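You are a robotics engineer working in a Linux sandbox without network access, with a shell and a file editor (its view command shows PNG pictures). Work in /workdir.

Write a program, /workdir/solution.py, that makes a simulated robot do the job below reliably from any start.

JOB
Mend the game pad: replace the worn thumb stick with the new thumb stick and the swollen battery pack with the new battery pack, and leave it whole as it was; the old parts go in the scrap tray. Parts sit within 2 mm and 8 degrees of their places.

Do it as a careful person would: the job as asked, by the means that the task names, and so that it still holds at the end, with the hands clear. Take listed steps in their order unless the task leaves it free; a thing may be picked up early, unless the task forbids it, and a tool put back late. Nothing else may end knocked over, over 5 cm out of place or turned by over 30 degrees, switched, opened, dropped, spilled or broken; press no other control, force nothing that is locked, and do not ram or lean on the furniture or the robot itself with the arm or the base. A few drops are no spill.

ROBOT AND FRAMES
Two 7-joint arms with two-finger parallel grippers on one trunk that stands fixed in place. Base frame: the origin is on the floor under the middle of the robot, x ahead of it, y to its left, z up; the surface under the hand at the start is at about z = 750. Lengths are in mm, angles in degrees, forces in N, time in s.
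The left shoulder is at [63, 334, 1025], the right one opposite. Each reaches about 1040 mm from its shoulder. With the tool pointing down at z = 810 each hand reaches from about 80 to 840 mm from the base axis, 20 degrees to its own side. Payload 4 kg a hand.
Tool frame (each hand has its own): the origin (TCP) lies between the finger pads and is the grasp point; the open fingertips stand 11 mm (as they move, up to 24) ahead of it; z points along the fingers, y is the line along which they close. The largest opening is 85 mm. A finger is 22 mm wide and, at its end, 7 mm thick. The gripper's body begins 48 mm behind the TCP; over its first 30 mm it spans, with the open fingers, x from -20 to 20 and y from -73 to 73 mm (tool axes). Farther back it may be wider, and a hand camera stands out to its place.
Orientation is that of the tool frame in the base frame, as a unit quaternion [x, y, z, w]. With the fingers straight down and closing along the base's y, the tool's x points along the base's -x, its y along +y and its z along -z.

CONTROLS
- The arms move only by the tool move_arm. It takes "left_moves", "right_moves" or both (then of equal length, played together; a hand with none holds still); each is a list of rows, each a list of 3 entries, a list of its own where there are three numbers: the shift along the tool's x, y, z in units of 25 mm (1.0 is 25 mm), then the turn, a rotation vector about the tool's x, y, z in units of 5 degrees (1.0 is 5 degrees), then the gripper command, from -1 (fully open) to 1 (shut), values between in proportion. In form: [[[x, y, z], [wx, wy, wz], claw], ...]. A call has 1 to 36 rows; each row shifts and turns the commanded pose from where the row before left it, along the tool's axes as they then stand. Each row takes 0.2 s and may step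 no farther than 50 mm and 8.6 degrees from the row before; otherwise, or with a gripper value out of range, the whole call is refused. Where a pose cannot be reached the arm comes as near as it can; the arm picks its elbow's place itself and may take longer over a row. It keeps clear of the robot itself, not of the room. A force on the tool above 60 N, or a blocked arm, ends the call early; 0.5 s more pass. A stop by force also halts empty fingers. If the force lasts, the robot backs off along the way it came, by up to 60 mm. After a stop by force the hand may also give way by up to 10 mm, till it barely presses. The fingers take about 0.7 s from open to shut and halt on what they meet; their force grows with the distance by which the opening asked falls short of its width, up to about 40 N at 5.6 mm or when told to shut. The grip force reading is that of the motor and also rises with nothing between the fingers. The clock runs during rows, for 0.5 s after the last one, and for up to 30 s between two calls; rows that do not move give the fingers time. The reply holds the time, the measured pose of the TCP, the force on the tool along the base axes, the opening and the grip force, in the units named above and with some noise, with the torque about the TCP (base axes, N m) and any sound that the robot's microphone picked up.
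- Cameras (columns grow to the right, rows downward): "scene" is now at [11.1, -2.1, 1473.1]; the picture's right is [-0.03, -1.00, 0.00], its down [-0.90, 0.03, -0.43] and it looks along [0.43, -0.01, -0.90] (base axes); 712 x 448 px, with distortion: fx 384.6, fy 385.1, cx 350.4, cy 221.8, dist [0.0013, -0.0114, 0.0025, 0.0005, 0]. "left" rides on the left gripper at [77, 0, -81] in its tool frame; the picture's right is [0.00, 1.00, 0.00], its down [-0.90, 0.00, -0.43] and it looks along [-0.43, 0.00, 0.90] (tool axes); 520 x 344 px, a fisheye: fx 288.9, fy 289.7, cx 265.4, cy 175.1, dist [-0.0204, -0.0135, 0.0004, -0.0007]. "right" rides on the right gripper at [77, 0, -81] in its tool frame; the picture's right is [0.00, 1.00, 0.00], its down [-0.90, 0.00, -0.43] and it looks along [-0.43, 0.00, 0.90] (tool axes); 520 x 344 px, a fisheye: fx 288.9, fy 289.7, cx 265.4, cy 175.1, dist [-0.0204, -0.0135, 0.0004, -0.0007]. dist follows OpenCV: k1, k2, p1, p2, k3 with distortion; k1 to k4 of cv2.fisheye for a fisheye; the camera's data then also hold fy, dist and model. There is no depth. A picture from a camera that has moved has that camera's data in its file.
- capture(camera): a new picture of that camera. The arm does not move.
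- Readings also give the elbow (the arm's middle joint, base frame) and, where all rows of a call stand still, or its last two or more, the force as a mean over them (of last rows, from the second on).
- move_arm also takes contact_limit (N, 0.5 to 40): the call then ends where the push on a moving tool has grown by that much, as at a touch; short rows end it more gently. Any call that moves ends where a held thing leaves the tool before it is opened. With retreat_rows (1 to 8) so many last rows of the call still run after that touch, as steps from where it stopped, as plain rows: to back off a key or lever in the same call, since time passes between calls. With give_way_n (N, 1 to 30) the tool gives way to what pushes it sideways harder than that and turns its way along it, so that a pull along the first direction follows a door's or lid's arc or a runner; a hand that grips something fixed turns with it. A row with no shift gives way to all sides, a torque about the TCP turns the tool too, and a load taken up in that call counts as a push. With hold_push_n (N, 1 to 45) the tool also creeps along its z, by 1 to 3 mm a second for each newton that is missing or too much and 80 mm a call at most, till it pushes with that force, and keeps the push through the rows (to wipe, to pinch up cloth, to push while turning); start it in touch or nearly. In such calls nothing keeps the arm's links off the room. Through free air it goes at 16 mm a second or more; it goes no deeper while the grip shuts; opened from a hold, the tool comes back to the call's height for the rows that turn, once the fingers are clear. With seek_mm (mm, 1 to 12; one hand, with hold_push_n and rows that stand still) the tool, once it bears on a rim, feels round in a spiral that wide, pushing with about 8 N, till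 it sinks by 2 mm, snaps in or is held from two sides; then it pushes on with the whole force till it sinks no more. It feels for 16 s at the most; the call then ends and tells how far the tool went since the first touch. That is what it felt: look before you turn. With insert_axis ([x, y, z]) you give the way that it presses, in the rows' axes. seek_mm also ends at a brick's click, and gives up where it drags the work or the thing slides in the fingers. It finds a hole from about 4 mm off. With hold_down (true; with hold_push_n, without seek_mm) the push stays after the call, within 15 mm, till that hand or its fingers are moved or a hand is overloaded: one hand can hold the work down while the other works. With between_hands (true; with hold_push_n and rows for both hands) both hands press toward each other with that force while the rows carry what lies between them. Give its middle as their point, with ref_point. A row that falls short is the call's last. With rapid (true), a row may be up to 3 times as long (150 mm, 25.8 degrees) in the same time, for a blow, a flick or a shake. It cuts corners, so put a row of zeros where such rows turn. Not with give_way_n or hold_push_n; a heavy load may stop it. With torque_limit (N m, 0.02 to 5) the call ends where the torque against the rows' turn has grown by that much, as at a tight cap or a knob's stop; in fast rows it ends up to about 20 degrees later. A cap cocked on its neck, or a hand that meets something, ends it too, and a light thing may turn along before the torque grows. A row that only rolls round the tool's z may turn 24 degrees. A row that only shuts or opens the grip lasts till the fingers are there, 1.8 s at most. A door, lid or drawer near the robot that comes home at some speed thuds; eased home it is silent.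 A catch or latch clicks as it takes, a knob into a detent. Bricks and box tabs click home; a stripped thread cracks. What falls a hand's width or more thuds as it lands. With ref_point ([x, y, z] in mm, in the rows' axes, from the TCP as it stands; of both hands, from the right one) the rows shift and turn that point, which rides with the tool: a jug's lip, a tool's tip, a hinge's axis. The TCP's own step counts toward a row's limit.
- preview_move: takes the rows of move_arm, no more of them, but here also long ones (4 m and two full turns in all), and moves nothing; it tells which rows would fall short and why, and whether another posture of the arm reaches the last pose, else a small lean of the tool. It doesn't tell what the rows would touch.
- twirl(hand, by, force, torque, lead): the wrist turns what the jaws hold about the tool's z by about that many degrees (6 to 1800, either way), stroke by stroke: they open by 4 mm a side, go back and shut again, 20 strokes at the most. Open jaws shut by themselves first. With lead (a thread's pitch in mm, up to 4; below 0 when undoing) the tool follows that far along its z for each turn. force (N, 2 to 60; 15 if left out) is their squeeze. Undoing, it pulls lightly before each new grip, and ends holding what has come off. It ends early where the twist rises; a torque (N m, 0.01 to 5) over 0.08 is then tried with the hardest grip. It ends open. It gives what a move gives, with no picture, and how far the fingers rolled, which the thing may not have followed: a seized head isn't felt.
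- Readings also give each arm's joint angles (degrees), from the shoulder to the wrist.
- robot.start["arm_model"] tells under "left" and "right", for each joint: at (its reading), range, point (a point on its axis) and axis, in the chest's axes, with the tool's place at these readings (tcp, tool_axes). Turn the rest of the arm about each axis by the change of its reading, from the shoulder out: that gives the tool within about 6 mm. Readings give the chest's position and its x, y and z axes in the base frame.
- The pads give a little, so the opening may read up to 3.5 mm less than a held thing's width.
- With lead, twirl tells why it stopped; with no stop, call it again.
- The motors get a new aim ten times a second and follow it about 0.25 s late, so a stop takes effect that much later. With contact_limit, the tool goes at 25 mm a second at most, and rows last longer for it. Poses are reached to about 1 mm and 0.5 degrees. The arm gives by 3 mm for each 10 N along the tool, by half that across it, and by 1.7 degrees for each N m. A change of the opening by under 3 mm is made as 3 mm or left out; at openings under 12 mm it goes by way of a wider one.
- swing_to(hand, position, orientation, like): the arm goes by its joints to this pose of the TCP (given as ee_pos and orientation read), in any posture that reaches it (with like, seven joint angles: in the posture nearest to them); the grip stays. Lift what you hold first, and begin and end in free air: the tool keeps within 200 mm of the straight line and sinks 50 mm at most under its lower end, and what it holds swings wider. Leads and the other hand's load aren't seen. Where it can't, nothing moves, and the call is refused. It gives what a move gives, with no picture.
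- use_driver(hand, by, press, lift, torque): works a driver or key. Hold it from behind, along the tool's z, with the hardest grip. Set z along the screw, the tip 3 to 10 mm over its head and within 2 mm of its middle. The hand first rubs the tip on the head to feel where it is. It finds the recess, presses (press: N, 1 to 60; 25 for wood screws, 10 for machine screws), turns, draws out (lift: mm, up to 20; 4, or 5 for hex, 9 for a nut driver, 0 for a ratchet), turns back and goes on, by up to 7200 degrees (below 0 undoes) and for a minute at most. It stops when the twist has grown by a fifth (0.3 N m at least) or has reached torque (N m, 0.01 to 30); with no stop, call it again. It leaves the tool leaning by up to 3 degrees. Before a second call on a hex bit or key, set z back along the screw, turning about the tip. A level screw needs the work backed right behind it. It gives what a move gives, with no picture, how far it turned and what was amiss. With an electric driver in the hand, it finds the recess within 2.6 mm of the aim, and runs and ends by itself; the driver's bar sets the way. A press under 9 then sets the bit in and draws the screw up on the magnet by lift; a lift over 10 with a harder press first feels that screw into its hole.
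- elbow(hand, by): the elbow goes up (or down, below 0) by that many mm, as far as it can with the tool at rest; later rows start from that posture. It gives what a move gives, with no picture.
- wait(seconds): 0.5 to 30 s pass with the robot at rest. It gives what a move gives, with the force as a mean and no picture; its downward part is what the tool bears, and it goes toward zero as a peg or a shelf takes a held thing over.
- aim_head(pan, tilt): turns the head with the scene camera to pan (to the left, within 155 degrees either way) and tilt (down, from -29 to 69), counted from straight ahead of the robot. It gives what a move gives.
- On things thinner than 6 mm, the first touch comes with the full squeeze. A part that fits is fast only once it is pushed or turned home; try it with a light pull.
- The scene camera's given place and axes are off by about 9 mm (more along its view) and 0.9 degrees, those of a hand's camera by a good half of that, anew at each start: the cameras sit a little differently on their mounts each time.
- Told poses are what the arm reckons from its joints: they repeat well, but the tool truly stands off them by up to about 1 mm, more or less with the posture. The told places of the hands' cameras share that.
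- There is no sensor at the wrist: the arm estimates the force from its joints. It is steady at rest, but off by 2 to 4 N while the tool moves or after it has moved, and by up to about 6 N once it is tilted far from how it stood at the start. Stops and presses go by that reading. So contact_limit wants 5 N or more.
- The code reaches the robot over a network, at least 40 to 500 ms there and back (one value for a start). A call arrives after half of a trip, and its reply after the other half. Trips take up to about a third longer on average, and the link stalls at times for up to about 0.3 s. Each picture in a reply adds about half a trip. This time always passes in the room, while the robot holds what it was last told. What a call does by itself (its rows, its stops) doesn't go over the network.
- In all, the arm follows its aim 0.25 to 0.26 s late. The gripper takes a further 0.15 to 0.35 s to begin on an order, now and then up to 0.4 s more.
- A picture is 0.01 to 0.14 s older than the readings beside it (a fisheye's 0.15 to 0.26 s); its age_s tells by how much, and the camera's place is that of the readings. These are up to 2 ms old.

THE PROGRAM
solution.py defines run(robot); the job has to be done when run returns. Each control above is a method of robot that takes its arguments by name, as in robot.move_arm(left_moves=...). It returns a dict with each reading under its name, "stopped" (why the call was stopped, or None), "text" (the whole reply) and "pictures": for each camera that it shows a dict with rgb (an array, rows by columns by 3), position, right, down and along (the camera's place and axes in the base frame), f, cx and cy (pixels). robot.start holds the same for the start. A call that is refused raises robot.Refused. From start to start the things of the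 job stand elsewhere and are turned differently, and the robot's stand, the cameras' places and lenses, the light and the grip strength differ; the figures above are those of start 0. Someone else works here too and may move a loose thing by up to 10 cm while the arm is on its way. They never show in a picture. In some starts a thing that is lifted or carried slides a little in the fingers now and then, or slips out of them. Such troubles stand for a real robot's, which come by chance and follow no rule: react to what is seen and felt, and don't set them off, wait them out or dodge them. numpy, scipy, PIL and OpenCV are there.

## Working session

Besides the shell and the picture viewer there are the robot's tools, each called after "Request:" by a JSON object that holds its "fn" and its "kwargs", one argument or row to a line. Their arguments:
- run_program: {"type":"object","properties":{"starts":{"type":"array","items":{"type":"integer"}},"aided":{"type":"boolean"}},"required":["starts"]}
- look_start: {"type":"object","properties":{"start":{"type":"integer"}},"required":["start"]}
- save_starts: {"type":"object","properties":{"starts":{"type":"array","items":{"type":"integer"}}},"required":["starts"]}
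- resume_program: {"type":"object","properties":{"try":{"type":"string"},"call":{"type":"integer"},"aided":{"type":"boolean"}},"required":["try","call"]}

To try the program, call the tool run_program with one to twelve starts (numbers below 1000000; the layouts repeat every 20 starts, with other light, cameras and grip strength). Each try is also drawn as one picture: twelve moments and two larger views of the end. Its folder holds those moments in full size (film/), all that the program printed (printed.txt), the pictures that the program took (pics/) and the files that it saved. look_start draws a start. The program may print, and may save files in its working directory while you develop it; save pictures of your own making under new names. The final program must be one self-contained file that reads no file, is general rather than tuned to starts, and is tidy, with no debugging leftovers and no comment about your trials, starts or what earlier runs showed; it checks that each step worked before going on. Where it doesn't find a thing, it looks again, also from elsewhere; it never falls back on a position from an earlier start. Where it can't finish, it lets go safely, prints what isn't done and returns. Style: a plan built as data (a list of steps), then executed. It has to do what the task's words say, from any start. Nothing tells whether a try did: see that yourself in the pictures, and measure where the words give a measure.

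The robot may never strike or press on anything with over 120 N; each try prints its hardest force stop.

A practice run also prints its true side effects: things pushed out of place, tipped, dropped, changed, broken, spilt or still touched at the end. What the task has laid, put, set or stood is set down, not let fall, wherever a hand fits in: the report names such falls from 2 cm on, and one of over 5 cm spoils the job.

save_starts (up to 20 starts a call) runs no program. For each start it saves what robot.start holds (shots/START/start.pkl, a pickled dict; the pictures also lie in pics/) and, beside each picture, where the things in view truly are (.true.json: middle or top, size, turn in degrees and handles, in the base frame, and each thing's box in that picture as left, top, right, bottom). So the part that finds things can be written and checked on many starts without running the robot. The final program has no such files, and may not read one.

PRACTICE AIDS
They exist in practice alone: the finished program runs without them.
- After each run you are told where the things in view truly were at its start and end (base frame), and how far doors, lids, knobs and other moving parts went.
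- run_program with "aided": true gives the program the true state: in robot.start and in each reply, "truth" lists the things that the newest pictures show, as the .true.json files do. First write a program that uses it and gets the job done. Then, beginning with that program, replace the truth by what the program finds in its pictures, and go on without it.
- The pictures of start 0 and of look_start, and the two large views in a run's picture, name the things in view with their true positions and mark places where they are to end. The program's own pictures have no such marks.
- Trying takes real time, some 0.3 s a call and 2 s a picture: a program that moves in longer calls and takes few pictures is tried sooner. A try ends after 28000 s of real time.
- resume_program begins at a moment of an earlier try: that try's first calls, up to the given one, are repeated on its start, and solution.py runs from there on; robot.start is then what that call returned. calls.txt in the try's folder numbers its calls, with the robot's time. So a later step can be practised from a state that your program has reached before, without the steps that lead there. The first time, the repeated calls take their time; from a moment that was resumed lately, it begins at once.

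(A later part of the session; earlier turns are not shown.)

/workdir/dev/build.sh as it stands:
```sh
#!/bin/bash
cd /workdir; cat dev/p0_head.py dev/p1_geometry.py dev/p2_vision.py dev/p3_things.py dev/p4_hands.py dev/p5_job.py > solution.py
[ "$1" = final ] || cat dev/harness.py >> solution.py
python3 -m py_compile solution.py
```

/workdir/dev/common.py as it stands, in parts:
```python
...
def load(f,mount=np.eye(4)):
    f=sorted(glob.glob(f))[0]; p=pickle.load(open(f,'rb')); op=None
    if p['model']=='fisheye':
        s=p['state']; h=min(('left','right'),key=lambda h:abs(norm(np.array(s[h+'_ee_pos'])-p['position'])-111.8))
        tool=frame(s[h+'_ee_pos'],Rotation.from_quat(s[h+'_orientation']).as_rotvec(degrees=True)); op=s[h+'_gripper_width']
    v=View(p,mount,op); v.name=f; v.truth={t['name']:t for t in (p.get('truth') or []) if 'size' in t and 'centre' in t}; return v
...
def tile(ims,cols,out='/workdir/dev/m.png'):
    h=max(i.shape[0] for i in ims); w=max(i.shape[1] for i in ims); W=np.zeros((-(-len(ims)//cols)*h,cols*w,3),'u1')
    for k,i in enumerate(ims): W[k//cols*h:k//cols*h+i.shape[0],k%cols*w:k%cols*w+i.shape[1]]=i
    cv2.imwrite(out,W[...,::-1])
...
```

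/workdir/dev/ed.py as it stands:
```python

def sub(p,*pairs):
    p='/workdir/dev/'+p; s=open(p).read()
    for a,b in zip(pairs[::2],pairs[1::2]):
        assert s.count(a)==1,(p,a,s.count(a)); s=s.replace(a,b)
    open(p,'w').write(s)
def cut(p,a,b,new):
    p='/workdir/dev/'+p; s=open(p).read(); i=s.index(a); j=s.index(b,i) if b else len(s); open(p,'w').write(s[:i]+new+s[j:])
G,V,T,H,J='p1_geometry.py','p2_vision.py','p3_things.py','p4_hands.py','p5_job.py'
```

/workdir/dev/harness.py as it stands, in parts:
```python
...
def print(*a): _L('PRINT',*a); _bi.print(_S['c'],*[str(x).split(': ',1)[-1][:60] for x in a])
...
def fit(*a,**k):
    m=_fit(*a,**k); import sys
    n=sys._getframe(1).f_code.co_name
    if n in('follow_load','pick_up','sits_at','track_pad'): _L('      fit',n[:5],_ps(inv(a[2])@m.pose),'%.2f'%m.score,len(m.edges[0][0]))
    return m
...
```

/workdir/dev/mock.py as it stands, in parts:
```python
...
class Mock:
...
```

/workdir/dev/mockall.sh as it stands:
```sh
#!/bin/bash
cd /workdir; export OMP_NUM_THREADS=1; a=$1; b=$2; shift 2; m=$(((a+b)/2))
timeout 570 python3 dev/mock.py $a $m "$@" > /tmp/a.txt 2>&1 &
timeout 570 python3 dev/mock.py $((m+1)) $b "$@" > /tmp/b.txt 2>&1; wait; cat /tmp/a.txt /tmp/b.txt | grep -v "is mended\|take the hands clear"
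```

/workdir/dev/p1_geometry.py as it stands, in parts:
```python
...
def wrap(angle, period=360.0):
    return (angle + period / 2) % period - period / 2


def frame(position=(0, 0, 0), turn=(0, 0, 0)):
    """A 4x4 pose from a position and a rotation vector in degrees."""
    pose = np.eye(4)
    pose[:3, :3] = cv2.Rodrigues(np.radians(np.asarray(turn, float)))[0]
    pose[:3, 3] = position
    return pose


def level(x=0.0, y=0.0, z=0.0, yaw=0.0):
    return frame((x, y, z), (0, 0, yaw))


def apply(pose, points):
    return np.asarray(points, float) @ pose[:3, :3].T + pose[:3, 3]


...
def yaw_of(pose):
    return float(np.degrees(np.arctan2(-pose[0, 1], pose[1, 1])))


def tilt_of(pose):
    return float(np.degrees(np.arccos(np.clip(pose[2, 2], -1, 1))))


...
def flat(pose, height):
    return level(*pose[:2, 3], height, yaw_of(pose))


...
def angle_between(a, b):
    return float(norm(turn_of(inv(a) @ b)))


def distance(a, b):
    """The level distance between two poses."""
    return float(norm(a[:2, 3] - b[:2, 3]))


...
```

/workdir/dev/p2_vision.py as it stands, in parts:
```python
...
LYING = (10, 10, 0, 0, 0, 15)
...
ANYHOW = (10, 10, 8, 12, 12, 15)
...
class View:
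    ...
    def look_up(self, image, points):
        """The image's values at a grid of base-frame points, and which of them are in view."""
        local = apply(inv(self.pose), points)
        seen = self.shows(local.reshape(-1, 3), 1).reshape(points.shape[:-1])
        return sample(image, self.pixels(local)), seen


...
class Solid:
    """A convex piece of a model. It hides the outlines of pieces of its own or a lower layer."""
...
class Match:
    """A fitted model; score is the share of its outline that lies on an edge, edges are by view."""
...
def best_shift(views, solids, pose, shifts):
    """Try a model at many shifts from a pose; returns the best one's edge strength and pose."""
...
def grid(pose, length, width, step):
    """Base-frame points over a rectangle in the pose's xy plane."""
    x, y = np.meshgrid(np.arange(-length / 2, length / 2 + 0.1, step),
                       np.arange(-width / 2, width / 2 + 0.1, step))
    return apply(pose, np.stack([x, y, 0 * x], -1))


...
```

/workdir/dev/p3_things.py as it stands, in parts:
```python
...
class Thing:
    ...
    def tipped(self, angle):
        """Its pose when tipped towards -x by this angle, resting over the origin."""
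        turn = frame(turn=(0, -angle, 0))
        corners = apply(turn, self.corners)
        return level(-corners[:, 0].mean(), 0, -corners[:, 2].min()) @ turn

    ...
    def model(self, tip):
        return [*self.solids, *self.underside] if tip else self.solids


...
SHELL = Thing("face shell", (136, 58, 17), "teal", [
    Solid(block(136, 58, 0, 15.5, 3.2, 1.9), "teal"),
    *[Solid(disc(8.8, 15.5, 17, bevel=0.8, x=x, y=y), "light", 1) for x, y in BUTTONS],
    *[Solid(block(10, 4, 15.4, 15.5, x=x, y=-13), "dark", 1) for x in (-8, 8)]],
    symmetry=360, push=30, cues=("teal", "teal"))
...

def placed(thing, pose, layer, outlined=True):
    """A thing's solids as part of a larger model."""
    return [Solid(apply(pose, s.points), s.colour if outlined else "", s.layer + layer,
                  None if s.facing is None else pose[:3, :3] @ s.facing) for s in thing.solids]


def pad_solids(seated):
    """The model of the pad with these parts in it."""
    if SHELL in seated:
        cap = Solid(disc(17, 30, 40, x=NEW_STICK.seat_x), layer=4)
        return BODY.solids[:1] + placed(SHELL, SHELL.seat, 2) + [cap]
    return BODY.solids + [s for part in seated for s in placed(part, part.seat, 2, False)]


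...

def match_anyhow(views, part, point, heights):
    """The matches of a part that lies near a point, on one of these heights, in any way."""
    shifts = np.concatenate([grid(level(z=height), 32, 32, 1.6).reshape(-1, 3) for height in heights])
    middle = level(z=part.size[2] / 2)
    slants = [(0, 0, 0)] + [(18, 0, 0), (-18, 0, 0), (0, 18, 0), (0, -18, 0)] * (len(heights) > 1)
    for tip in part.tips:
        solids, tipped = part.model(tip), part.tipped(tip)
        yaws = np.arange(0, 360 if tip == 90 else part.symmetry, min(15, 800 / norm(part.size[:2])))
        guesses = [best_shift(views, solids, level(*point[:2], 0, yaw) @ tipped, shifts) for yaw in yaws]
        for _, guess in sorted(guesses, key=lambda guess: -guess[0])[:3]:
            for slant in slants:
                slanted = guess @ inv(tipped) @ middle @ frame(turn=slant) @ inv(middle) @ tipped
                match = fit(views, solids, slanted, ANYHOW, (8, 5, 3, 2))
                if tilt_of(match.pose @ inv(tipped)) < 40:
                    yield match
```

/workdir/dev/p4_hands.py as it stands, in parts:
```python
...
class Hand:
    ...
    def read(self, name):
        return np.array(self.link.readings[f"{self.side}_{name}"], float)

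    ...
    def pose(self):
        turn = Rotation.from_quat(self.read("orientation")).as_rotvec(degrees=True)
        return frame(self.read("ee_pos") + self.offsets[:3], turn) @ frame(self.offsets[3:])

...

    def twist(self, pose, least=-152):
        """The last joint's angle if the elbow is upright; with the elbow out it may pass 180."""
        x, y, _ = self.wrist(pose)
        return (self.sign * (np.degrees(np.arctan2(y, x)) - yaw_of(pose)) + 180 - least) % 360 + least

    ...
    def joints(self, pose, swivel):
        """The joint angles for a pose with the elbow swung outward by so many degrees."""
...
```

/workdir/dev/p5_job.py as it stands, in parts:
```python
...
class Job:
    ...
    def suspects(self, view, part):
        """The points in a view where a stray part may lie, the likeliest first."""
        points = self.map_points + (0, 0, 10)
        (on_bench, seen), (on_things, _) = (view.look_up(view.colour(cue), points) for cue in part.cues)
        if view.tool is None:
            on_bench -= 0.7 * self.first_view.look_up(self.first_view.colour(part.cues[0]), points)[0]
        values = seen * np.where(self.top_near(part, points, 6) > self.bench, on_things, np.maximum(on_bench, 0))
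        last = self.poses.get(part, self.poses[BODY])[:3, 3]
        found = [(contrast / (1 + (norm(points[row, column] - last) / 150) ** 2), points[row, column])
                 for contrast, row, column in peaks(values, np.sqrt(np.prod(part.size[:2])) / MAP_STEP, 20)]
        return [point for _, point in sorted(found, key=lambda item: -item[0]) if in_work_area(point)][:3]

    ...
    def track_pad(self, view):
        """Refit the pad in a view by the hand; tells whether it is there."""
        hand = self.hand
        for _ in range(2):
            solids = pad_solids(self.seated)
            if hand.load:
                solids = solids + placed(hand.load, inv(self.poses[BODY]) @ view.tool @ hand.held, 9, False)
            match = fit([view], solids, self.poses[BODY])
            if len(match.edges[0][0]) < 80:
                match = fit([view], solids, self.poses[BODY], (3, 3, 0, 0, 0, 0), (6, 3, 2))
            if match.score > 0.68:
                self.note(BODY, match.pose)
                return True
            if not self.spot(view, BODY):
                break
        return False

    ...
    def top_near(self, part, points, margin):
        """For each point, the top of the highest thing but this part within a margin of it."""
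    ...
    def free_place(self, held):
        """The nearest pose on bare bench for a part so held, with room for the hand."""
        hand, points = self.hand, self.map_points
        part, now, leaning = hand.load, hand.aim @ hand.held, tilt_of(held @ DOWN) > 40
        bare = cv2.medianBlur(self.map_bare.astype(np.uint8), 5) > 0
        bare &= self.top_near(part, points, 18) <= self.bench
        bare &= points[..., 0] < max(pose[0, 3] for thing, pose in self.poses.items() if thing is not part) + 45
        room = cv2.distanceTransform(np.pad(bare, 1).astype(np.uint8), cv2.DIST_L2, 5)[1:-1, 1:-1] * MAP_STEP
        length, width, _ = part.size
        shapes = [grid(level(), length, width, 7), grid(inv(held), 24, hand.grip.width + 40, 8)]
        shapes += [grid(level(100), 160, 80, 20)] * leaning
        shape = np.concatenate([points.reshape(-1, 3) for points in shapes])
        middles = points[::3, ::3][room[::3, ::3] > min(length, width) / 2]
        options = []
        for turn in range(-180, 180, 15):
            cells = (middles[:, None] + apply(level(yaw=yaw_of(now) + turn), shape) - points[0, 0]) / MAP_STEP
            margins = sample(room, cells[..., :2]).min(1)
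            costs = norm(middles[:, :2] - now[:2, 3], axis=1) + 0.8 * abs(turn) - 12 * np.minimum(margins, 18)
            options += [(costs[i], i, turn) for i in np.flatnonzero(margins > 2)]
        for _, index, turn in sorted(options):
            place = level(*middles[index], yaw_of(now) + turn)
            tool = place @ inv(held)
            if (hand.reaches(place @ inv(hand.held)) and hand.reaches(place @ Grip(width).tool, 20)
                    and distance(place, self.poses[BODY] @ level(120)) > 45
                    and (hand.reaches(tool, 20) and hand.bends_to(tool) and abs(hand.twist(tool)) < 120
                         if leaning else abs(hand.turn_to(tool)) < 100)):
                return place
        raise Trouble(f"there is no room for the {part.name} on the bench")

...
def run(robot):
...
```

```bash
cd /workdir; awk 'NR>=30 && NR<=73' /tmp/mock/log.txt | cut -c1-140; cat dev/kin.py; python3 - <<'E'
import json
for n in range(20):
    T={}
    for c in('scene','left','right'): T.update({t['name']:t for t in json.load(open(f'/workdir/shots/{n}/pics/000_{c}.true.json'))['things'] if 'size' in t and 'centre' in t})
    print(n,*['%s(%d,%d,%d)'%(k[:5],*T[k]['centre'][:2],T[k]['yaw']) for k in('game pad body','thumb stick','battery pack','scrap tray')])
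E
```

```text
19   cap left 
      spot game pad body (405.0 41.0 750.0 y-57.7 t0.0) ['0.99', '0.99']
20   l move 8 t65 P 349.1 68.0 882.5 F 0 0 0 w 85.0 j 8 111 93  
21   cap left 
      spot game pad body (405.3 41.8 750.0 y-57.7 t0.0) ['1.00', '1.00']
      mount [-5.2 -3.8 -3.7] [-0.1 -0.9 -0.1] bench 750.04
> set_aside face shell
> take_out face shell
> view_pad
22   l move 4 t68 P 349.1 68.0 920.0 F 0 0 0 w 85.0 j 8 108 92  
23   l swin 0 t73 P 406.3 36.2 920.0 F 0 0 0 w 85.0 j -49 94 170  
24   l move 6 t76 P 406.4 36.3 865.0 F 0 0 0 w 85.0 j -46 99 167  
25   cap left 
      fit track (0.0 -0.0 0.0 y0.0 t0.0) 0.99 298
> hold_body
26   r move 3 t78 P 310.6 -505.3 1010.0 F 0 0 0 w 0.0 j 0 111 -54  
27   r swin 0 t84 P 498.3 -110.8 920.0 F 0 0 0 w 0.0 j 0 84 31  
28   r move 5 t86 P 498.3 -110.9 919.8 F 0 0 0 w 0.0 j 0 84 31  
29   r move 7 t88 P 455.8 -42.9 825.9 F 0 0 0 w 0.0 j -2 94 31  
30   cap left 
      fit track (-0.0 0.0 0.0 y-0.0 t0.0) 1.00 298
31   r move 10 cont=7 t92 P 455.8 -43.0 787.9 F 0 0 0 w 0.0 j -3 95 34 touch 
32   r move 2 cont=7 t93 P 455.8 -43.0 787.9 F 0 0 0 w 0.0 j -3 95 34 touch 
33   r move 8 hold=36 t95 P 455.8 -43.0 787.9 F 0 0 0 w 0.0 j -3 95 33  
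34   l move 5 t97 P 414.2 23.5 874.3 F 0 0 0 w 70.0 j -46 95 167  
35   l move 18 cont=7 t102 P 414.3 23.5 786.2 F 0 0 0 w 70.0 j -40 100 162  
36   l move 3 t103 P 414.3 23.5 786.2 F 0 0 0 w 58 j -40 100 162  heard: pop 
37   l move 10 t106 P 414.3 23.5 802.2 F 0 0 0 w 58 j -41 99 163  
38   r move 5 t108 P 455.8 -43.0 830.1 F 0 0 0 w 0.0 j -2 94 30  
39   r move 7 t110 P 498.3 -110.8 919.8 F 0 0 0 w 0.0 j 0 84 31  
40   r swin 0 t116 P 310.6 -505.3 1010.0 F 0 0 0 w 0.0 j 0 111 -54  
41   r move 5 t118 P 310.6 -505.3 1010.0 F 0 0 0 w 0.0 j 0 111 -54  
      held (10.0 -0.0 23.2 y0.0 t0.0) 58.0 0.0 0.0 0.0 -10.0
> put_away
42   l move 14 t122 P 320.3 -38.5 806.2 F 0 0 0 w 58 j -40 102 149  
43   l move 9 cont=7 t124 P 320.3 -38.5 773.2 F 0 0 0 w 58 j -37 104 146 touch 
44   l move 3 t126 P 320.3 -38.5 773.2 F 0 0 0 w 70.0 j -37 104 146  
45   l move 10 t128 P 320.3 -38.5 865.0 F 0 0 0 w 70.0 j -45 99 153  
46   cap left 
      spot face shell (315.0 -30.0 750.0 y-58.0 t0.0) ['1.00', '1.00']
> set_aside battery clamp
> take_out battery clamp
> view_pad
47   l move 36 t132 P 333.4 -27.1 865.0 F 0 0 0 w 85.0 j -114 99 175  out of reach
import numpy as np
from scipy.spatial.transform import Rotation as Rot
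from scipy.optimize import least_squares
class Arm:
    def __init__(s,start,h):
        m=start['arm_model'][h]; A=np.array(start['chest axes']).T; o=np.array(start['chest position'])
        s.at=np.array(m['at']); s.rng=np.array(m['range']); s.pt=np.array(m['point'])@A.T+o; s.ax=np.array(m['axis'])@A.T
        s.ax/=np.linalg.norm(s.ax,axis=1)[:,None]
        s.tcp=A@m['tcp']+o; s.R=A@np.array(m['tool_axes']).T
    def fk(s,q):
        R=np.eye(3); t=np.zeros(3); pts=[];axs=[]
        Rs=Rot.from_rotvec(s.ax*np.radians(np.array(q)-s.at)[:,None]).as_matrix()
        for i in range(7):
            pts.append(R@s.pt[i]+t); axs.append(R@s.ax[i])
            t=R@(s.pt[i]-Rs[i]@s.pt[i])+t; R=R@Rs[i]
        return R@s.tcp+t,R@s.R,np.array(pts),np.array(axs)
0 game (394,47,-64) thumb(393,262,-17) batte(284,225,107) scrap(350,-155,-90)
1 game (455,15,-129) thumb(311,132,-121) batte(366,168,69) scrap(350,-205,-90)
2 game (462,-4,-122) thumb(388,209,-149) batte(477,153,171) scrap(350,-205,-90)
3 game (505,-119,-102) thumb(392,136,172) batte(387,45,-141) scrap(329,-73,-17)
4 game (372,19,-45) thumb(438,300,-124) batte(250,172,74) scrap(300,-155,-90)
5 game (340,-13,-68) thumb(416,118,37) batte(500,42,-73) scrap(350,-255,-90)
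6 game (330,-57,-63) thumb(263,94,2) batte(265,212,63) scrap(300,-255,-90)
7 game (426,81,-45) thumb(349,228,60) batte(442,214,5) scrap(350,-155,-90)
8 game (409,32,-58) thumb(241,166,167) batte(438,214,13) scrap(300,-205,-90)
9 game (426,91,-139) thumb(331,304,163) batte(403,247,-140) scrap(350,-105,-90)
10 game (382,30,-48) thumb(354,251,159) batte(325,155,7) scrap(350,-155,-90)
11 game (438,58,-136) thumb(397,269,-10) batte(497,211,-35) scrap(350,-155,-90)
12 game (434,38,-122) thumb(347,246,50) batte(284,188,-88) scrap(300,-155,-90)
13 game (421,-30,-132) thumb(422,162,-30) batte(501,104,163) scrap(350,-205,-90)
14 game (295,-68,-104) thumb(298,70,72) batte(326,206,-84) scrap(300,-255,-90)
15 game (469,88,-41) thumb(418,225,-176) batte(296,311,-121) scrap(350,-105,-90)
16 game (344,73,-137) thumb(329,222,82) batte(496,243,26) scrap(350,-105,-90)
17 game (440,143,-83) thumb(418,302,173) batte(355,212,-80) scrap(350,-105,-90)
18 game (488,92,-83) thumb(390,176,-131) batte(311,217,-170) scrap(350,-205,-90)
19 game (357,70,-123) thumb(343,219,-153) batte(359,288,-10) scrap(350,-105,-90)
```

```bash
cd /workdir; ls runs | tail -20; cat dev/lg.sh; grep -h "l move\|l swin" runs/015_start0/log.txt | awk '{for(i=1;i<=NF;i++){if($i=="P")p=$(i+1)" "$(i+2)" "$(i+3); if($i=="j")j=$(i+1)" "$(i+2)" "$(i+3)}; print $1,$3,p,"|",j}' | sed -n 8,60p | paste - - ; grep -l "out of reach\|fell short" runs/*/log.txt
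```

```text
009_start0
010_start0
011_start0
012_start0
013_start0
014_start1
014_start15
014_start2
014_start3
014_start6
014_start9
015_start1
015_start11
015_start15
015_start18
015_start2
015_start3
015_start6
015_start9
016_start9
#!/bin/bash
# lg.sh RUN_startN FROM TO : log between call numbers
awk -v a=$2 -v b=$3 '/^[0-9]+ /{n=$1} n>=a&&n<=b' /workdir/runs/$1/log.txt | sed 's/stopped in row \([0-9]*\) (\(left\|right\) hand)/r\1/; s/ cap left taken/cap/; s/  */ /g; s/battery //; s/thumb //' | awk '/^ /{printf " |%s",$0; next} {printf "\n%s",$0}' | cut -c1-${4:-200}grep: runs/015_start0/log.txt: No such file or directory
```

```bash
cd /workdir; for r in 015_start15 015_start6; do echo $r; grep -h "l move\|l swin" runs/$r/log.txt | awk '{for(i=1;i<=NF;i++){if($i=="P")p=int($(i+1))" "int($(i+2))" "int($(i+3)); if($i=="j")j=$(i+1)" "$(i+2)" "$(i+3)}; print $1,$3,p,"|",j}' | sed -n 8,58p | paste - - - ; done; grep -n "def turn_to" -A8 dev/old/p4_hands.py;  grep -n "def travel" -A14 dev/old/p4_hands.py
```

```text
015_start15
14 move 481 95 919 | 0 90 -44	15 swin 463 112 919 | 0 110 82	16 move 463 113 870 | -3 113 87
18 move 463 113 920 | 0 110 81	19 swin 457 78 920 | -3 92 122	20 move 457 79 873 | -2 96 122
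22 move 457 78 919 | -3 93 122	23 swin 465 90 919 | -48 91 163	24 move 465 91 865 | -45 95 160
33 move 468 88 811 | -41 97 156	34 move 469 88 785 | -39 98 155	35 move 470 89 786 | -39 98 155
36 move 469 87 802 | -40 98 155	37 move 324 46 805 | -40 115 134	38 move 324 46 773 | -35 116 131
39 move 324 46 773 | -35 116 131	40 move 323 46 844 | -45 113 138	42 move 466 90 863 | -46 95 159
44 move 480 81 808 | -41 95 156	45 move 480 81 789 | -40 95 155	46 move 480 81 790 | -40 95 155
47 move 480 81 805 | -41 94 156	48 move 353 165 811 | -43 124 148	49 move 353 164 780 | -36 125 143
50 move 352 164 780 | -36 125 143	51 move 354 165 843 | -47 122 153	53 move 467 92 864 | -46 95 158
55 move 438 114 825 | -44 105 154	56 move 438 114 790 | -41 106 151	57 move 438 115 790 | -41 106 151
58 move 438 114 806 | -42 105 152	64 move 369 -109 823 | -34 83 108	66 move 374 -104 822 | -34 84 109
67 move 374 -103 781 | -32 85 107	68 move 374 -103 781 | -32 85 107	69 move 374 -104 844 | -35 82 110
71 move 374 -104 919 | -38 77 113	72 swin 414 224 920 | -2 111 68	73 move 414 224 832 | -2 118 67
75 move 418 226 813 | -2 118 67	76 move 418 225 778 | -1 120 67	77 move 418 225 778 | -1 120 67
79 move 418 225 792 | -1 119 68	80 move 403 144 813 | 11 115 22	82 move 438 115 816 | 13 107 22
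83 move 437 116 801 | 12 107 22	85 move 437 115 798 | 12 107 22	86 move 437 115 792 | 12 108 22
87 move 437 115 790 | 12 108 22	88 move 438 115 791 | 12 108 22	89 move 437 115 831 | 13 106 21
015_start6
14 move 345 -55 920 | 0 91 -43	15 swin 339 -30 920 | -3 110 80	16 move 340 -31 870 | -4 113 87
18 move 339 -31 920 | -2 110 81	19 swin 316 -62 919 | 2 93 125	20 move 317 -62 873 | 1 96 125
22 move 317 -63 920 | 2 93 125	23 swin 327 -52 920 | -44 92 162	24 move 329 -52 864 | -41 96 159
33 move 330 -57 812 | -38 98 155	34 move 330 -57 787 | -36 99 154	35 move 330 -57 787 | -36 99 154
36 move 330 -57 803 | -38 98 155	37 move 289 419 807 | -21 140 154	38 move 285 478 807 | -23 136 155
39 move 284 478 774 | -14 138 150	40 move 285 478 774 | -14 138 150	41 move 284 478 845 | -32 134 162
43 move 285 478 920 | -45 126 174	44 swin 327 -52 919 | -45 92 162	45 move 328 -54 865 | -42 96 158
47 move 336 -67 809 | -37 96 155	48 move 337 -67 790 | -36 96 154	49 move 336 -68 791 | -36 97 154
50 move 336 -68 806 | -37 96 155	51 move 226 -113 810 | -25 98 106	52 move 226 -113 778 | -23 100 103
53 move 226 -113 778 | -23 100 103	54 move 226 -113 845 | -27 97 106	56 move 226 -113 920 | -31 91 109
57 swin 327 -52 920 | -44 92 162	58 move 327 -53 865 | -41 96 158	60 move 311 -21 826 | -39 105 155
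61 move 310 -21 791 | -36 107 152	62 move 311 -21 791 | -36 107 152	63 move 311 -21 807 | -38 106 153
69 move 321 -265 824 | -27 53 119	71 move 327 -255 823 | -28 54 119	72 move 327 -255 782 | -27 56 118
73 move 327 -255 782 | -27 56 118	74 move 326 -255 846 | -28 53 119	76 move 326 -254 920 | -29 46 121
77 swin 258 97 919 | -2 122 42	78 move 259 96 833 | -1 129 42	80 move 264 94 813 | 0 129 38
81 move 264 93 778 | 0 131 37	82 move 264 93 778 | 0 131 37	84 move 264 94 793 | 0 130 37
85 move 291 16 813 | 8 115 16	87 move 313 -22 817 | 8 107 14	88 move 313 -22 800 | 7 107 15
98:    def turn_to(self, goal):
99-        """The turn about the upright to a goal's yaw, the way round that the last joint allows."""
100-        twist = self.twist(self.aim, self.read("joint angles")[6] - 150)
101-        turn = wrap(yaw_of(goal) - yaw_of(self.aim))
102-        ends_at = self.twist(goal, twist - self.sign * turn - 180)
103-        return turn if -165 < ends_at < max(165, twist + 8) else turn + 360 * self.sign * np.sign(ends_at)
104-
105-    def joints(self, pose, swivel):
106-        """The joint angles for a pose with the elbow swung outward by so many degrees."""
190:    def travel(self, goal):
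191-        """Take the empty hand to a pose in free air, over whatever lies between."""
192-        last_joint = self.read("joint angles")[6] + wrap(self.twist(goal) - self.twist(self.aim))
193-        if distance(self.aim, goal) > 280 or angle_between(self.aim, goal) > 40 or abs(last_joint) > 168:
194-            self.rise(BENCH_HEIGHT + TRAVEL_HEIGHT)
195-            above = no_lower(goal, BENCH_HEIGHT + TRAVEL_HEIGHT)
196-            self.link.call("swing_to", hand=self.side, position=above[:3, 3].tolist(),
197-                           orientation=Rotation.from_matrix(above[:3, :3]).as_quat().tolist(),
198-                           like=self.posture(above).tolist())
199-            self.aim, self.aim_checks = self.pose, 0
200-        clear = BENCH_HEIGHT + HOVER_HEIGHT
201-        self.glide(no_lower(self.aim, clear), no_lower(goal, clear), goal)
202-
203-    def rest(self):
204-        place = level(self.shoulder[0] + 250, self.shoulder[1] + 170 * self.sign, BENCH_HEIGHT + 260,
```

```bash
cd /workdir; python3 - <<'E'
exec(open('/workdir/dev/ed.py').read())
cut(H,'    def turn_to(self, goal):','    def joints(self','''    def last_joint(self, goal):
        """The last joint's angle at a goal, with the elbow as it stands."""
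        return wrap(self.read("joint angles")[6] + self.twist(goal) - self.twist(self.aim))

    def turn_to(self, goal):
        """The turn about the upright to a goal's yaw, the way round that the last joint allows."""
        about = self.sign * (self.last_joint(self.aim) - self.last_joint(goal))
        return about + wrap(yaw_of(goal) - yaw_of(self.aim) - about)

''')
sub(H,'''    def twist(self, pose, least=-152):''','''    def twist(self, pose):''',
'''        return (self.sign * (np.degrees(np.arctan2(y, x)) - yaw_of(pose)) + 180 - least) % 360 + least''',
'''        return wrap(self.sign * (np.degrees(np.arctan2(y, x)) - yaw_of(pose)) + 152) + 28''',
'''        last_joint = self.read("joint angles")[6] + wrap(self.twist(goal) - self.twist(self.aim))
        if distance(self.aim, goal) > 280 or angle_between(self.aim, goal) > 40 or abs(last_joint) > 168:
''','''        if (distance(self.aim, goal) > 280 or abs(self.last_joint(goal)) > 168
                or max(angle_between(self.aim, goal), abs(self.turn_to(goal))) > 40):
''')
sub(J,'''if leaning else abs(hand.turn_to(tool)) < 100)):''','''if leaning else abs(hand.turn_to(tool)) < 100 and abs(hand.last_joint(tool)) < 150)):''')
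E
dev/build.sh; dev/mockall.sh 0 10 | cut -c1-150
```

```text
0 OK t477 calls 201 pics 40 real 21 
1 OK t462 calls 189 pics 40 real 20 
2 OK t451 calls 189 pics 40 real 19 
3 OK t467 calls 191 pics 40 real 18 
4 OK t555 calls 234 pics 55 real 32 
5 OK t459 calls 195 pics 40 real 19 
6 FAIL t129 calls 46 pics 9 real 13 
    41 "take the face shell off: there is no room for the face shell on the bench 
7 OK t444 calls 189 pics 40 real 20 
8 OK t451 calls 191 pics 40 real 19 
9 OK t461 calls 193 pics 40 real 18 
10 OK t458 calls 193 pics 40 real 18 
```

```bash
cd /workdir; export OMP_NUM_THREADS=1; cat > /tmp/dbg.py <<'E'
import sys; sys.argv=['x']
exec(open('/workdir/dev/mock.py').read().split("if __name__")[0])
n=6
f=Job.free_place
def g(self,held):
    hand, points = self.hand, self.map_points
    part=hand.load
    bare = cv2.medianBlur(self.map_bare.astype(np.uint8), 5) > 0
    b2= bare&(self.top_near(part, points, 18) <= self.bench)
    b3=b2&(points[..., 0] < max(pose[0, 3] for thing, pose in self.poses.items() if thing is not part) + 45)
    rgb,_=self.first_view.look_up(self.first_view.rgb,points); im=np.clip(rgb*200,0,255).astype('u1'); im[b3]=im[b3]*[.6,1,.6]
    cv2.imwrite('/workdir/dev/m.png',cv2.resize(im.transpose(1,0,2)[::-1,::-1,::-1],None,fx=2,fy=2))
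    print(hand.read('joint angles'),hand.twist(hand.aim),hand.last_joint(hand.aim))
    print(f(self,held)); raise SystemExit
Job.free_place=g
run(Mock(n))
E
python3 /tmp/dbg.py 2>&1 | head -8;  N=30 LOG=1 timeout 500 python3 dev/mock.py 4 4 >/dev/null; grep -n "search\|examine\|anyhow" /tmp/mock/log.txt | head -20
```

```text
[ 32.6  46.7 -36.8  96.8  35.4  48.7 158.1] 187.39668714713036 158.05807813152524
take the face shell off: there is no room for the face shell on the bench
[ 31.9  45.  -38.1  96.   34.   51.1 159.2] 187.396789803184 159.15222754786578
take the face shell off: there is no room for the face shell on the bench
[ 31.9  45.  -38.1  96.   34.   51.1 159.2] 187.396789803184 159.15222754786578
take the face shell off: there is no room for the face shell on the bench
[ 31.9  45.  -38.1  96.   34.   51.1 159.2] 187.396789803184 159.15222754786578
take the face shell off: there is no room for the face shell on the bench
36:> search new thumb stick
42:> examine new thumb stick
50:      anyhow 0.22 (313.0 56.6 769.4 y21.1 t15.7) 180
57:      anyhow 0.21 (330.9 89.0 768.0 y31.8 t26.9) 180
64:      anyhow 0.22 (420.2 -47.3 752.4 y67.4 t1.6) 0
65:      examine False False False [[310, 68], [325, 82], [430, -38]]
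70:> examine new thumb stick
77:      anyhow 0.87 (438.0 300.1 761.0 y55.9 t2.1) 180
78:      examine True (437.3 298.6 750.2 y55.7 t11.2) 0 [[438, 300], [192, 145], [570, 15]]
```

View /workdir/dev/m.png

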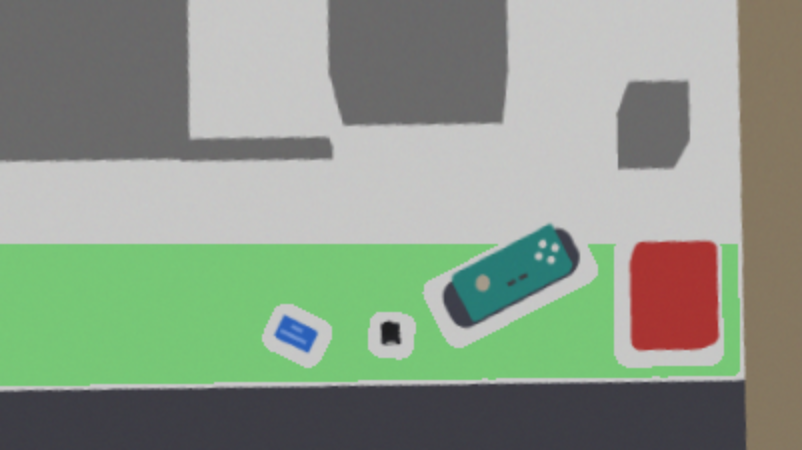

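```bash
cd /workdir; python3 - <<'E'
exec(open('/workdir/dev/ed.py').read())
sub(J,'''abs(hand.turn_to(tool)) < 100 and''','''abs(hand.turn_to(tool)) < 170 and''',
'''        if view.tool is None:
            on_bench -=''','''        if view.tool is None and part in self.poses:
            on_bench -=''')
cut(T,'def match_anyhow',None,'''def match_anyhow(views, part, point, heights):
    """The matches of a part that lies near a point in any way; the first height is the bench's."""
    shifts = np.concatenate([grid(level(z=height), 32, 32, 1.6).reshape(-1, 3) for height in heights])
    middle = level(z=part.size[2] / 2)
    slants = [(0, 0, 0)] + [(18, 0, 0), (-18, 0, 0), (0, 18, 0), (0, -18, 0)] * (len(heights) > 1)
    for tip in part.tips:
        solids = moved(part.model(tip), part.tipped(tip))
        yaws = np.arange(0, 360 if tip == 90 else part.symmetry, min(15, 800 / norm(part.size[:2])))
        guesses = [best_shift(views, solids, level(*point[:2], 0, yaw), shifts) for yaw in yaws]
        for _, guess in sorted(guesses, key=lambda guess: -guess[0])[:3]:
            fits = [(1.0, fit(views, solids, flat(guess, heights[0]), LYING, (8, 5, 3, 2)))]
            fits += [(0.9, fit(views, solids, guess @ middle @ frame(turn=slant) @ inv(middle), ANYHOW, (8, 5, 3, 2)))
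                     for slant in slants]
            for likelihood, match in fits:
                if tilt_of(match.pose) < 40:
                    yield Match(match.pose @ part.tipped(tip), likelihood * match.score, match.edges)


''')
cut(T,'def placed(','def pad_solids','''def moved(solids, pose, layer=0, outlined=True):
    """Solids at a pose, as part of a larger model."""
    return [Solid(apply(pose, s.points), s.colour if outlined else "", s.layer + layer,
                  None if s.facing is None else pose[:3, :3] @ s.facing) for s in solids]


''')
sub(T,'placed(SHELL, SHELL.seat, 2)','moved(SHELL.solids, SHELL.seat, 2)','placed(part, part.seat','moved(part.solids, part.seat')
sub(J,'placed(hand.load, ','moved(hand.load.solids, ')
E
dev/build.sh; export OMP_NUM_THREADS=1; for n in 4 6 11; do N=30 LOG=1 timeout 150 python3 dev/mock.py $n $n | tail -4|cut -c1-150; grep -n "search\|examine\|anyhow" /tmp/mock/log.txt | head -12; done; python3 dev/t4.py 015_start2 4 82 83 86 88 90 92 95 98 101 104 107 2>&1 | tail -3; ls runs/015_start2/cap_* | sed 's/.*cap_//' | tr '\n' ' '; cat dev/t4.py dev/x.sh
```

```text
290 The game pad is mended.
4 OK t647 calls 290 pics 84 real 43
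36:> search new thumb stick
42:> examine new thumb stick
49:      anyhow 0.71 (438.2 300.2 763.2 y57.3 t7.0) 180
58:      anyhow 0.21 (480.9 -100.2 772.9 y1.3 t10.3) 0
65:      anyhow 0.17 (536.0 54.8 797.0 y89.2 t8.3) 180
66:      examine False False False [[435, 295], [475, -105], [532, 60]]
71:> examine new thumb stick
78:      anyhow 0.27 (446.0 294.5 750.0 y-32.3 t0.0) 0
87:      anyhow 0.22 (189.2 129.4 748.6 y-0.0 t4.1) 0
94:      anyhow 0.25 (189.0 94.8 750.0 y0.9 t0.0) 0
95:      examine False False False [[438, 300], [195, 130], [200, 110]]
98:> examine new thumb stick
204 The game pad is mended.
6 OK t497 calls 204 pics 42 real 21
36:> search new thumb stick
42:> examine new thumb stick
49:      anyhow 0.80 (397.0 269.2 761.5 y-10.3 t5.4) 180
56:      anyhow 0.19 (586.4 52.6 785.4 y-0.2 t2.8) 180
63:      anyhow 0.24 (529.8 -100.2 774.7 y0.1 t8.2) 0
64:      examine False False False [[398, 268], [585, 60], [525, -105]]
69:> examine new thumb stick
76:      anyhow 0.29 (406.8 267.4 750.1 y-6.1 t0.0) 0
83:      anyhow 0.19 (239.1 93.5 750.1 y0.4 t0.0) 0
92:      anyhow 0.18 (580.0 56.4 777.1 y0.3 t0.0) 180
93:      examine False False False [[398, 270], [242, 100], [598, 48]]
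98:> examine new thumb stick
    v=load('runs/%s*/cap_%03d_*.pkl'%(sys.argv[1],n)); im=(255*(v.picture['rgb']/255)**.75).astype('u1').copy()
  File "<string>", line 6, in load
IndexError: list index out of range
006_scene.pkl 009_left.pkl 013_left.pkl 017_left.pkl 021_left.pkl 025_left.pkl 030_left.pkl 041_left.pkl 043_left.pkl 052_left.pkl 054_left.pkl 065_left.pkl 070_left.pkl 074_left.pkl 078_left.pkl 081_left.pkl 088_left.pkl 090_left.pkl 094_scene.pkl 096_left.pkl 098_left.pkl 100_left.pkl 103_left.pkl 105_left.pkl 107_left.pkl exec(open('dev/common.py').read())
ims=[]
for n in map(int,sys.argv[3:]):
    v=load('runs/%s*/cap_%03d_*.pkl'%(sys.argv[1],n)); im=(255*(v.picture['rgb']/255)**.75).astype('u1').copy()
    cv2.putText(im,str(n),(5,20),0,.7,(255,0,0),2); ims.append(im)
tile(ims,int(sys.argv[2]))
#!/bin/bash
# x.sh FILE : solution.py = library + experiment
cd /workdir; cat dev/p0_head.py dev/p1_geometry.py dev/p2_vision.py dev/p3_things.py dev/p4_hands.py dev/p5_job.py $1 > solution.py; python3 -m py_compile solution.py
```

```bash
cd /workdir; sed -n 36,78p /tmp/mock/log.txt | cut -c1-120; cat > /tmp/v.py <<'E'
exec(open('dev/common.py').read())
ims=[]
for n in map(int,sys.argv[2:]):
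    v=load('/tmp/mock/cap_%03d_*.pkl'%n); im=v.picture['rgb'].copy()
    cv2.putText(im,str(n),(5,20),0,.7,(255,0,0),2); ims.append(im)
tile(ims,int(sys.argv[1]))
E
```

```text
> search new thumb stick
22   l move 4 t63 P 376.9 77.1 920.0 F 0 0 0 w 85.0 j 8 105 92  
23   l swin 0 t72 P 312.8 504.6 1010.0 F 0 0 0 w 85.0 j 0 110 -55  
24   l move 5 t74 P 312.8 504.6 1010.0 F 0 0 0 w 85.0 j 0 110 -55  
25   l aim_ 0 t76 P 312.8 504.6 1010.0 F 0 0 0 w 85.0 j 0 110 -55  
26   cap scene 
> examine new thumb stick
27   l move 15 t80 P 397.5 242.3 856.2 F 0 0 0 w 85.0 j -17 113 -145  
28   cap left 
29   l move 6 t83 P 342.5 242.3 856.1 F 0 0 0 w 85.0 j -18 122 -151  
30   cap left 
31   l move 8 t87 P 452.5 242.3 856.2 F 0 0 0 w 85.0 j -16 104 -140  
32   cap left 
      anyhow 0.80 (397.0 269.2 761.5 y-10.3 t5.4) 180
33   l move 12 t91 P 572.4 38.2 856.1 F 0 0 0 w 85.0 j -22 67 -119  
34   cap left 
35   l move 6 t94 P 524.7 65.7 856.2 F 0 0 0 w 85.0 j -22 81 -124  
36   cap left 
37   l move 8 t97 P 620.0 10.7 856.2 F 0 0 0 w 85.0 j -21 50 -113  
38   cap left 
      anyhow 0.19 (586.4 52.6 785.4 y-0.2 t2.8) 180
39   l move 10 t101 P 503.2 -117.6 856.1 F 0 0 0 w 85.0 j -27 63 -107  
40   cap left 
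41   l move 6 t104 P 475.7 -69.9 856.2 F 0 0 0 w 85.0 j -27 78 -111  
42   cap left 
43   l move 8 t108 P 530.7 -165.2 856.1 F 0 0 0 w 85.0 j -26 45 -100  
44   cap left 
      anyhow 0.24 (529.8 -100.2 774.7 y0.1 t8.2) 0
      examine False False False [[398, 268], [585, 60], [525, -105]]
45   l move 5 t110 P 530.7 -165.2 920.0 F 0 0 0 w 85.0 j -27 39 -96  
46   l swin 0 t117 P 305.7 271.7 935.7 F 0 0 0 w 85.0 j 1 138 -86  
47   l move 5 t119 P 305.6 271.7 935.8 F 0 0 0 w 85.0 j 1 138 -86  
48   cap left 
> examine new thumb stick
49   l move 8 t122 P 384.9 248.2 856.1 F 0 0 0 w 85.0 j 4 126 -118  
50   cap left 
51   l move 6 t125 P 337.3 275.7 856.2 F 0 0 0 w 85.0 j 5 135 -122  
52   cap left 
53   l move 8 t129 P 432.5 220.7 856.1 F 0 0 0 w 85.0 j 3 116 -114  
54   cap left 
      anyhow 0.29 (406.8 267.4 750.1 y-6.1 t0.0) 0
55   l move 13 t133 P 229.9 78.2 856.2 F 0 0 0 w 85.0 j -4 119 -148  
56   cap left 
```

```bash
cd /workdir; python3 /tmp/v.py 3 28 30 32 50 52 54
```

```text
(no output)
```

View /workdir/dev/m.png

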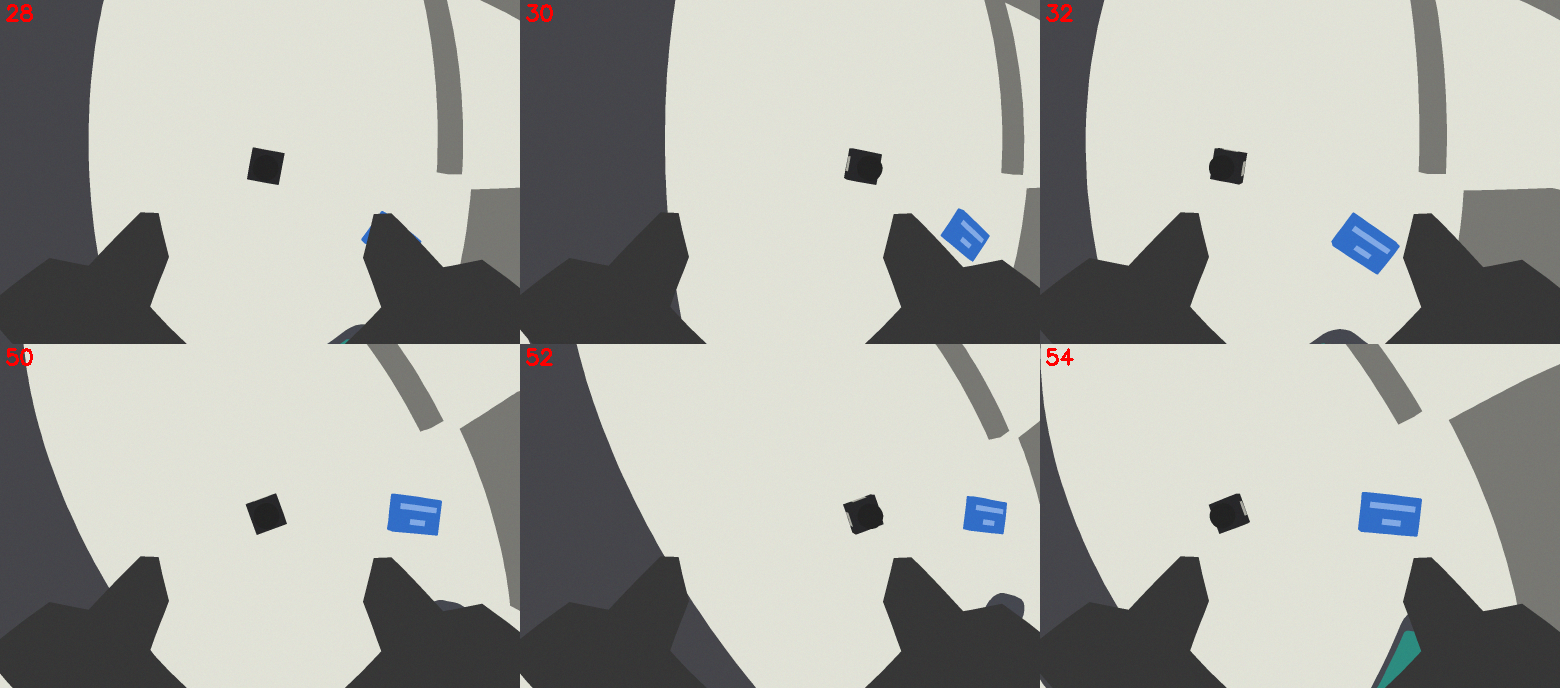

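```bash
cd /workdir; python3 - <<'E'
exec(open('/workdir/dev/ed.py').read())
sub(T,'grid(level(z=height), 32, 32, 1.6)','grid(level(z=height - heights.mean()), 32, 32, 1.6)','level(*point[:2], 0, yaw), shifts','level(*point[:2], heights.mean(), yaw), shifts')
E
dev/build.sh; export OMP_NUM_THREADS=1; for n in 4 11; do N=30 LOG=1 timeout 150 python3 dev/mock.py $n $n | tail -4|cut -c1-150; grep -n "search\|examine\|anyhow" /tmp/mock/log.txt | head -12; done; sed -n 1,12p /tmp/mock/log.txt | cut -c1-120;  python3 dev/t4.py 015_start2 3 88 90 96 98 100 103 105 107 94
```

```text
200 The game pad is mended.
4 OK t486 calls 200 pics 44 real 17
36:> search new thumb stick
42:> examine new thumb stick
49:      anyhow 0.95 (438.0 300.0 750.0 y55.9 t0.0) 0
50:      examine True (438.0 300.0 750.0 y55.9 t0.0) 0 [[435, 295], [475, -105], [532, 60]]
203 The game pad is mended.
11 OK t485 calls 203 pics 44 real 20
36:> search new thumb stick
42:> examine new thumb stick
49:      anyhow 0.95 (397.0 268.9 750.1 y79.8 t0.0) 0
50:      examine True (397.0 268.9 750.1 y79.8 t0.0) 0 [[398, 268], [585, 60], [525, -105]]
wall 04:13:51
> survey
1   r swin 0 t10 P 311.9 -505.2 1010.0 F 0 0 0 w 85.0 j 0 111 -54  
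2   r move 5 t12 P 311.9 -505.2 1010.0 F 0 0 0 w 85.0 j 0 111 -54  
3   l swin 0 t19 P 312.8 504.6 1010.0 F 0 0 0 w 85.0 j 0 110 -55  
4   l move 5 t21 P 312.8 504.6 1010.0 F 0 0 0 w 85.0 j 0 110 -55  
5   l aim_ 0 t23 P 312.8 504.6 1010.0 F 0 0 0 w 85.0 j 0 110 -55  
6   cap scene 
      spot game pad body (432.9 64.8 750.0 y-135.4 t0.0) ['0.96']
      spot scrap tray (345.7 -147.9 750.0 y179.9 t0.0) ['1.00']
      spot new thumb stick False []
      spot new battery pack (492.3 216.9 750.0 y-35.0 t0.0) ['1.00']
```

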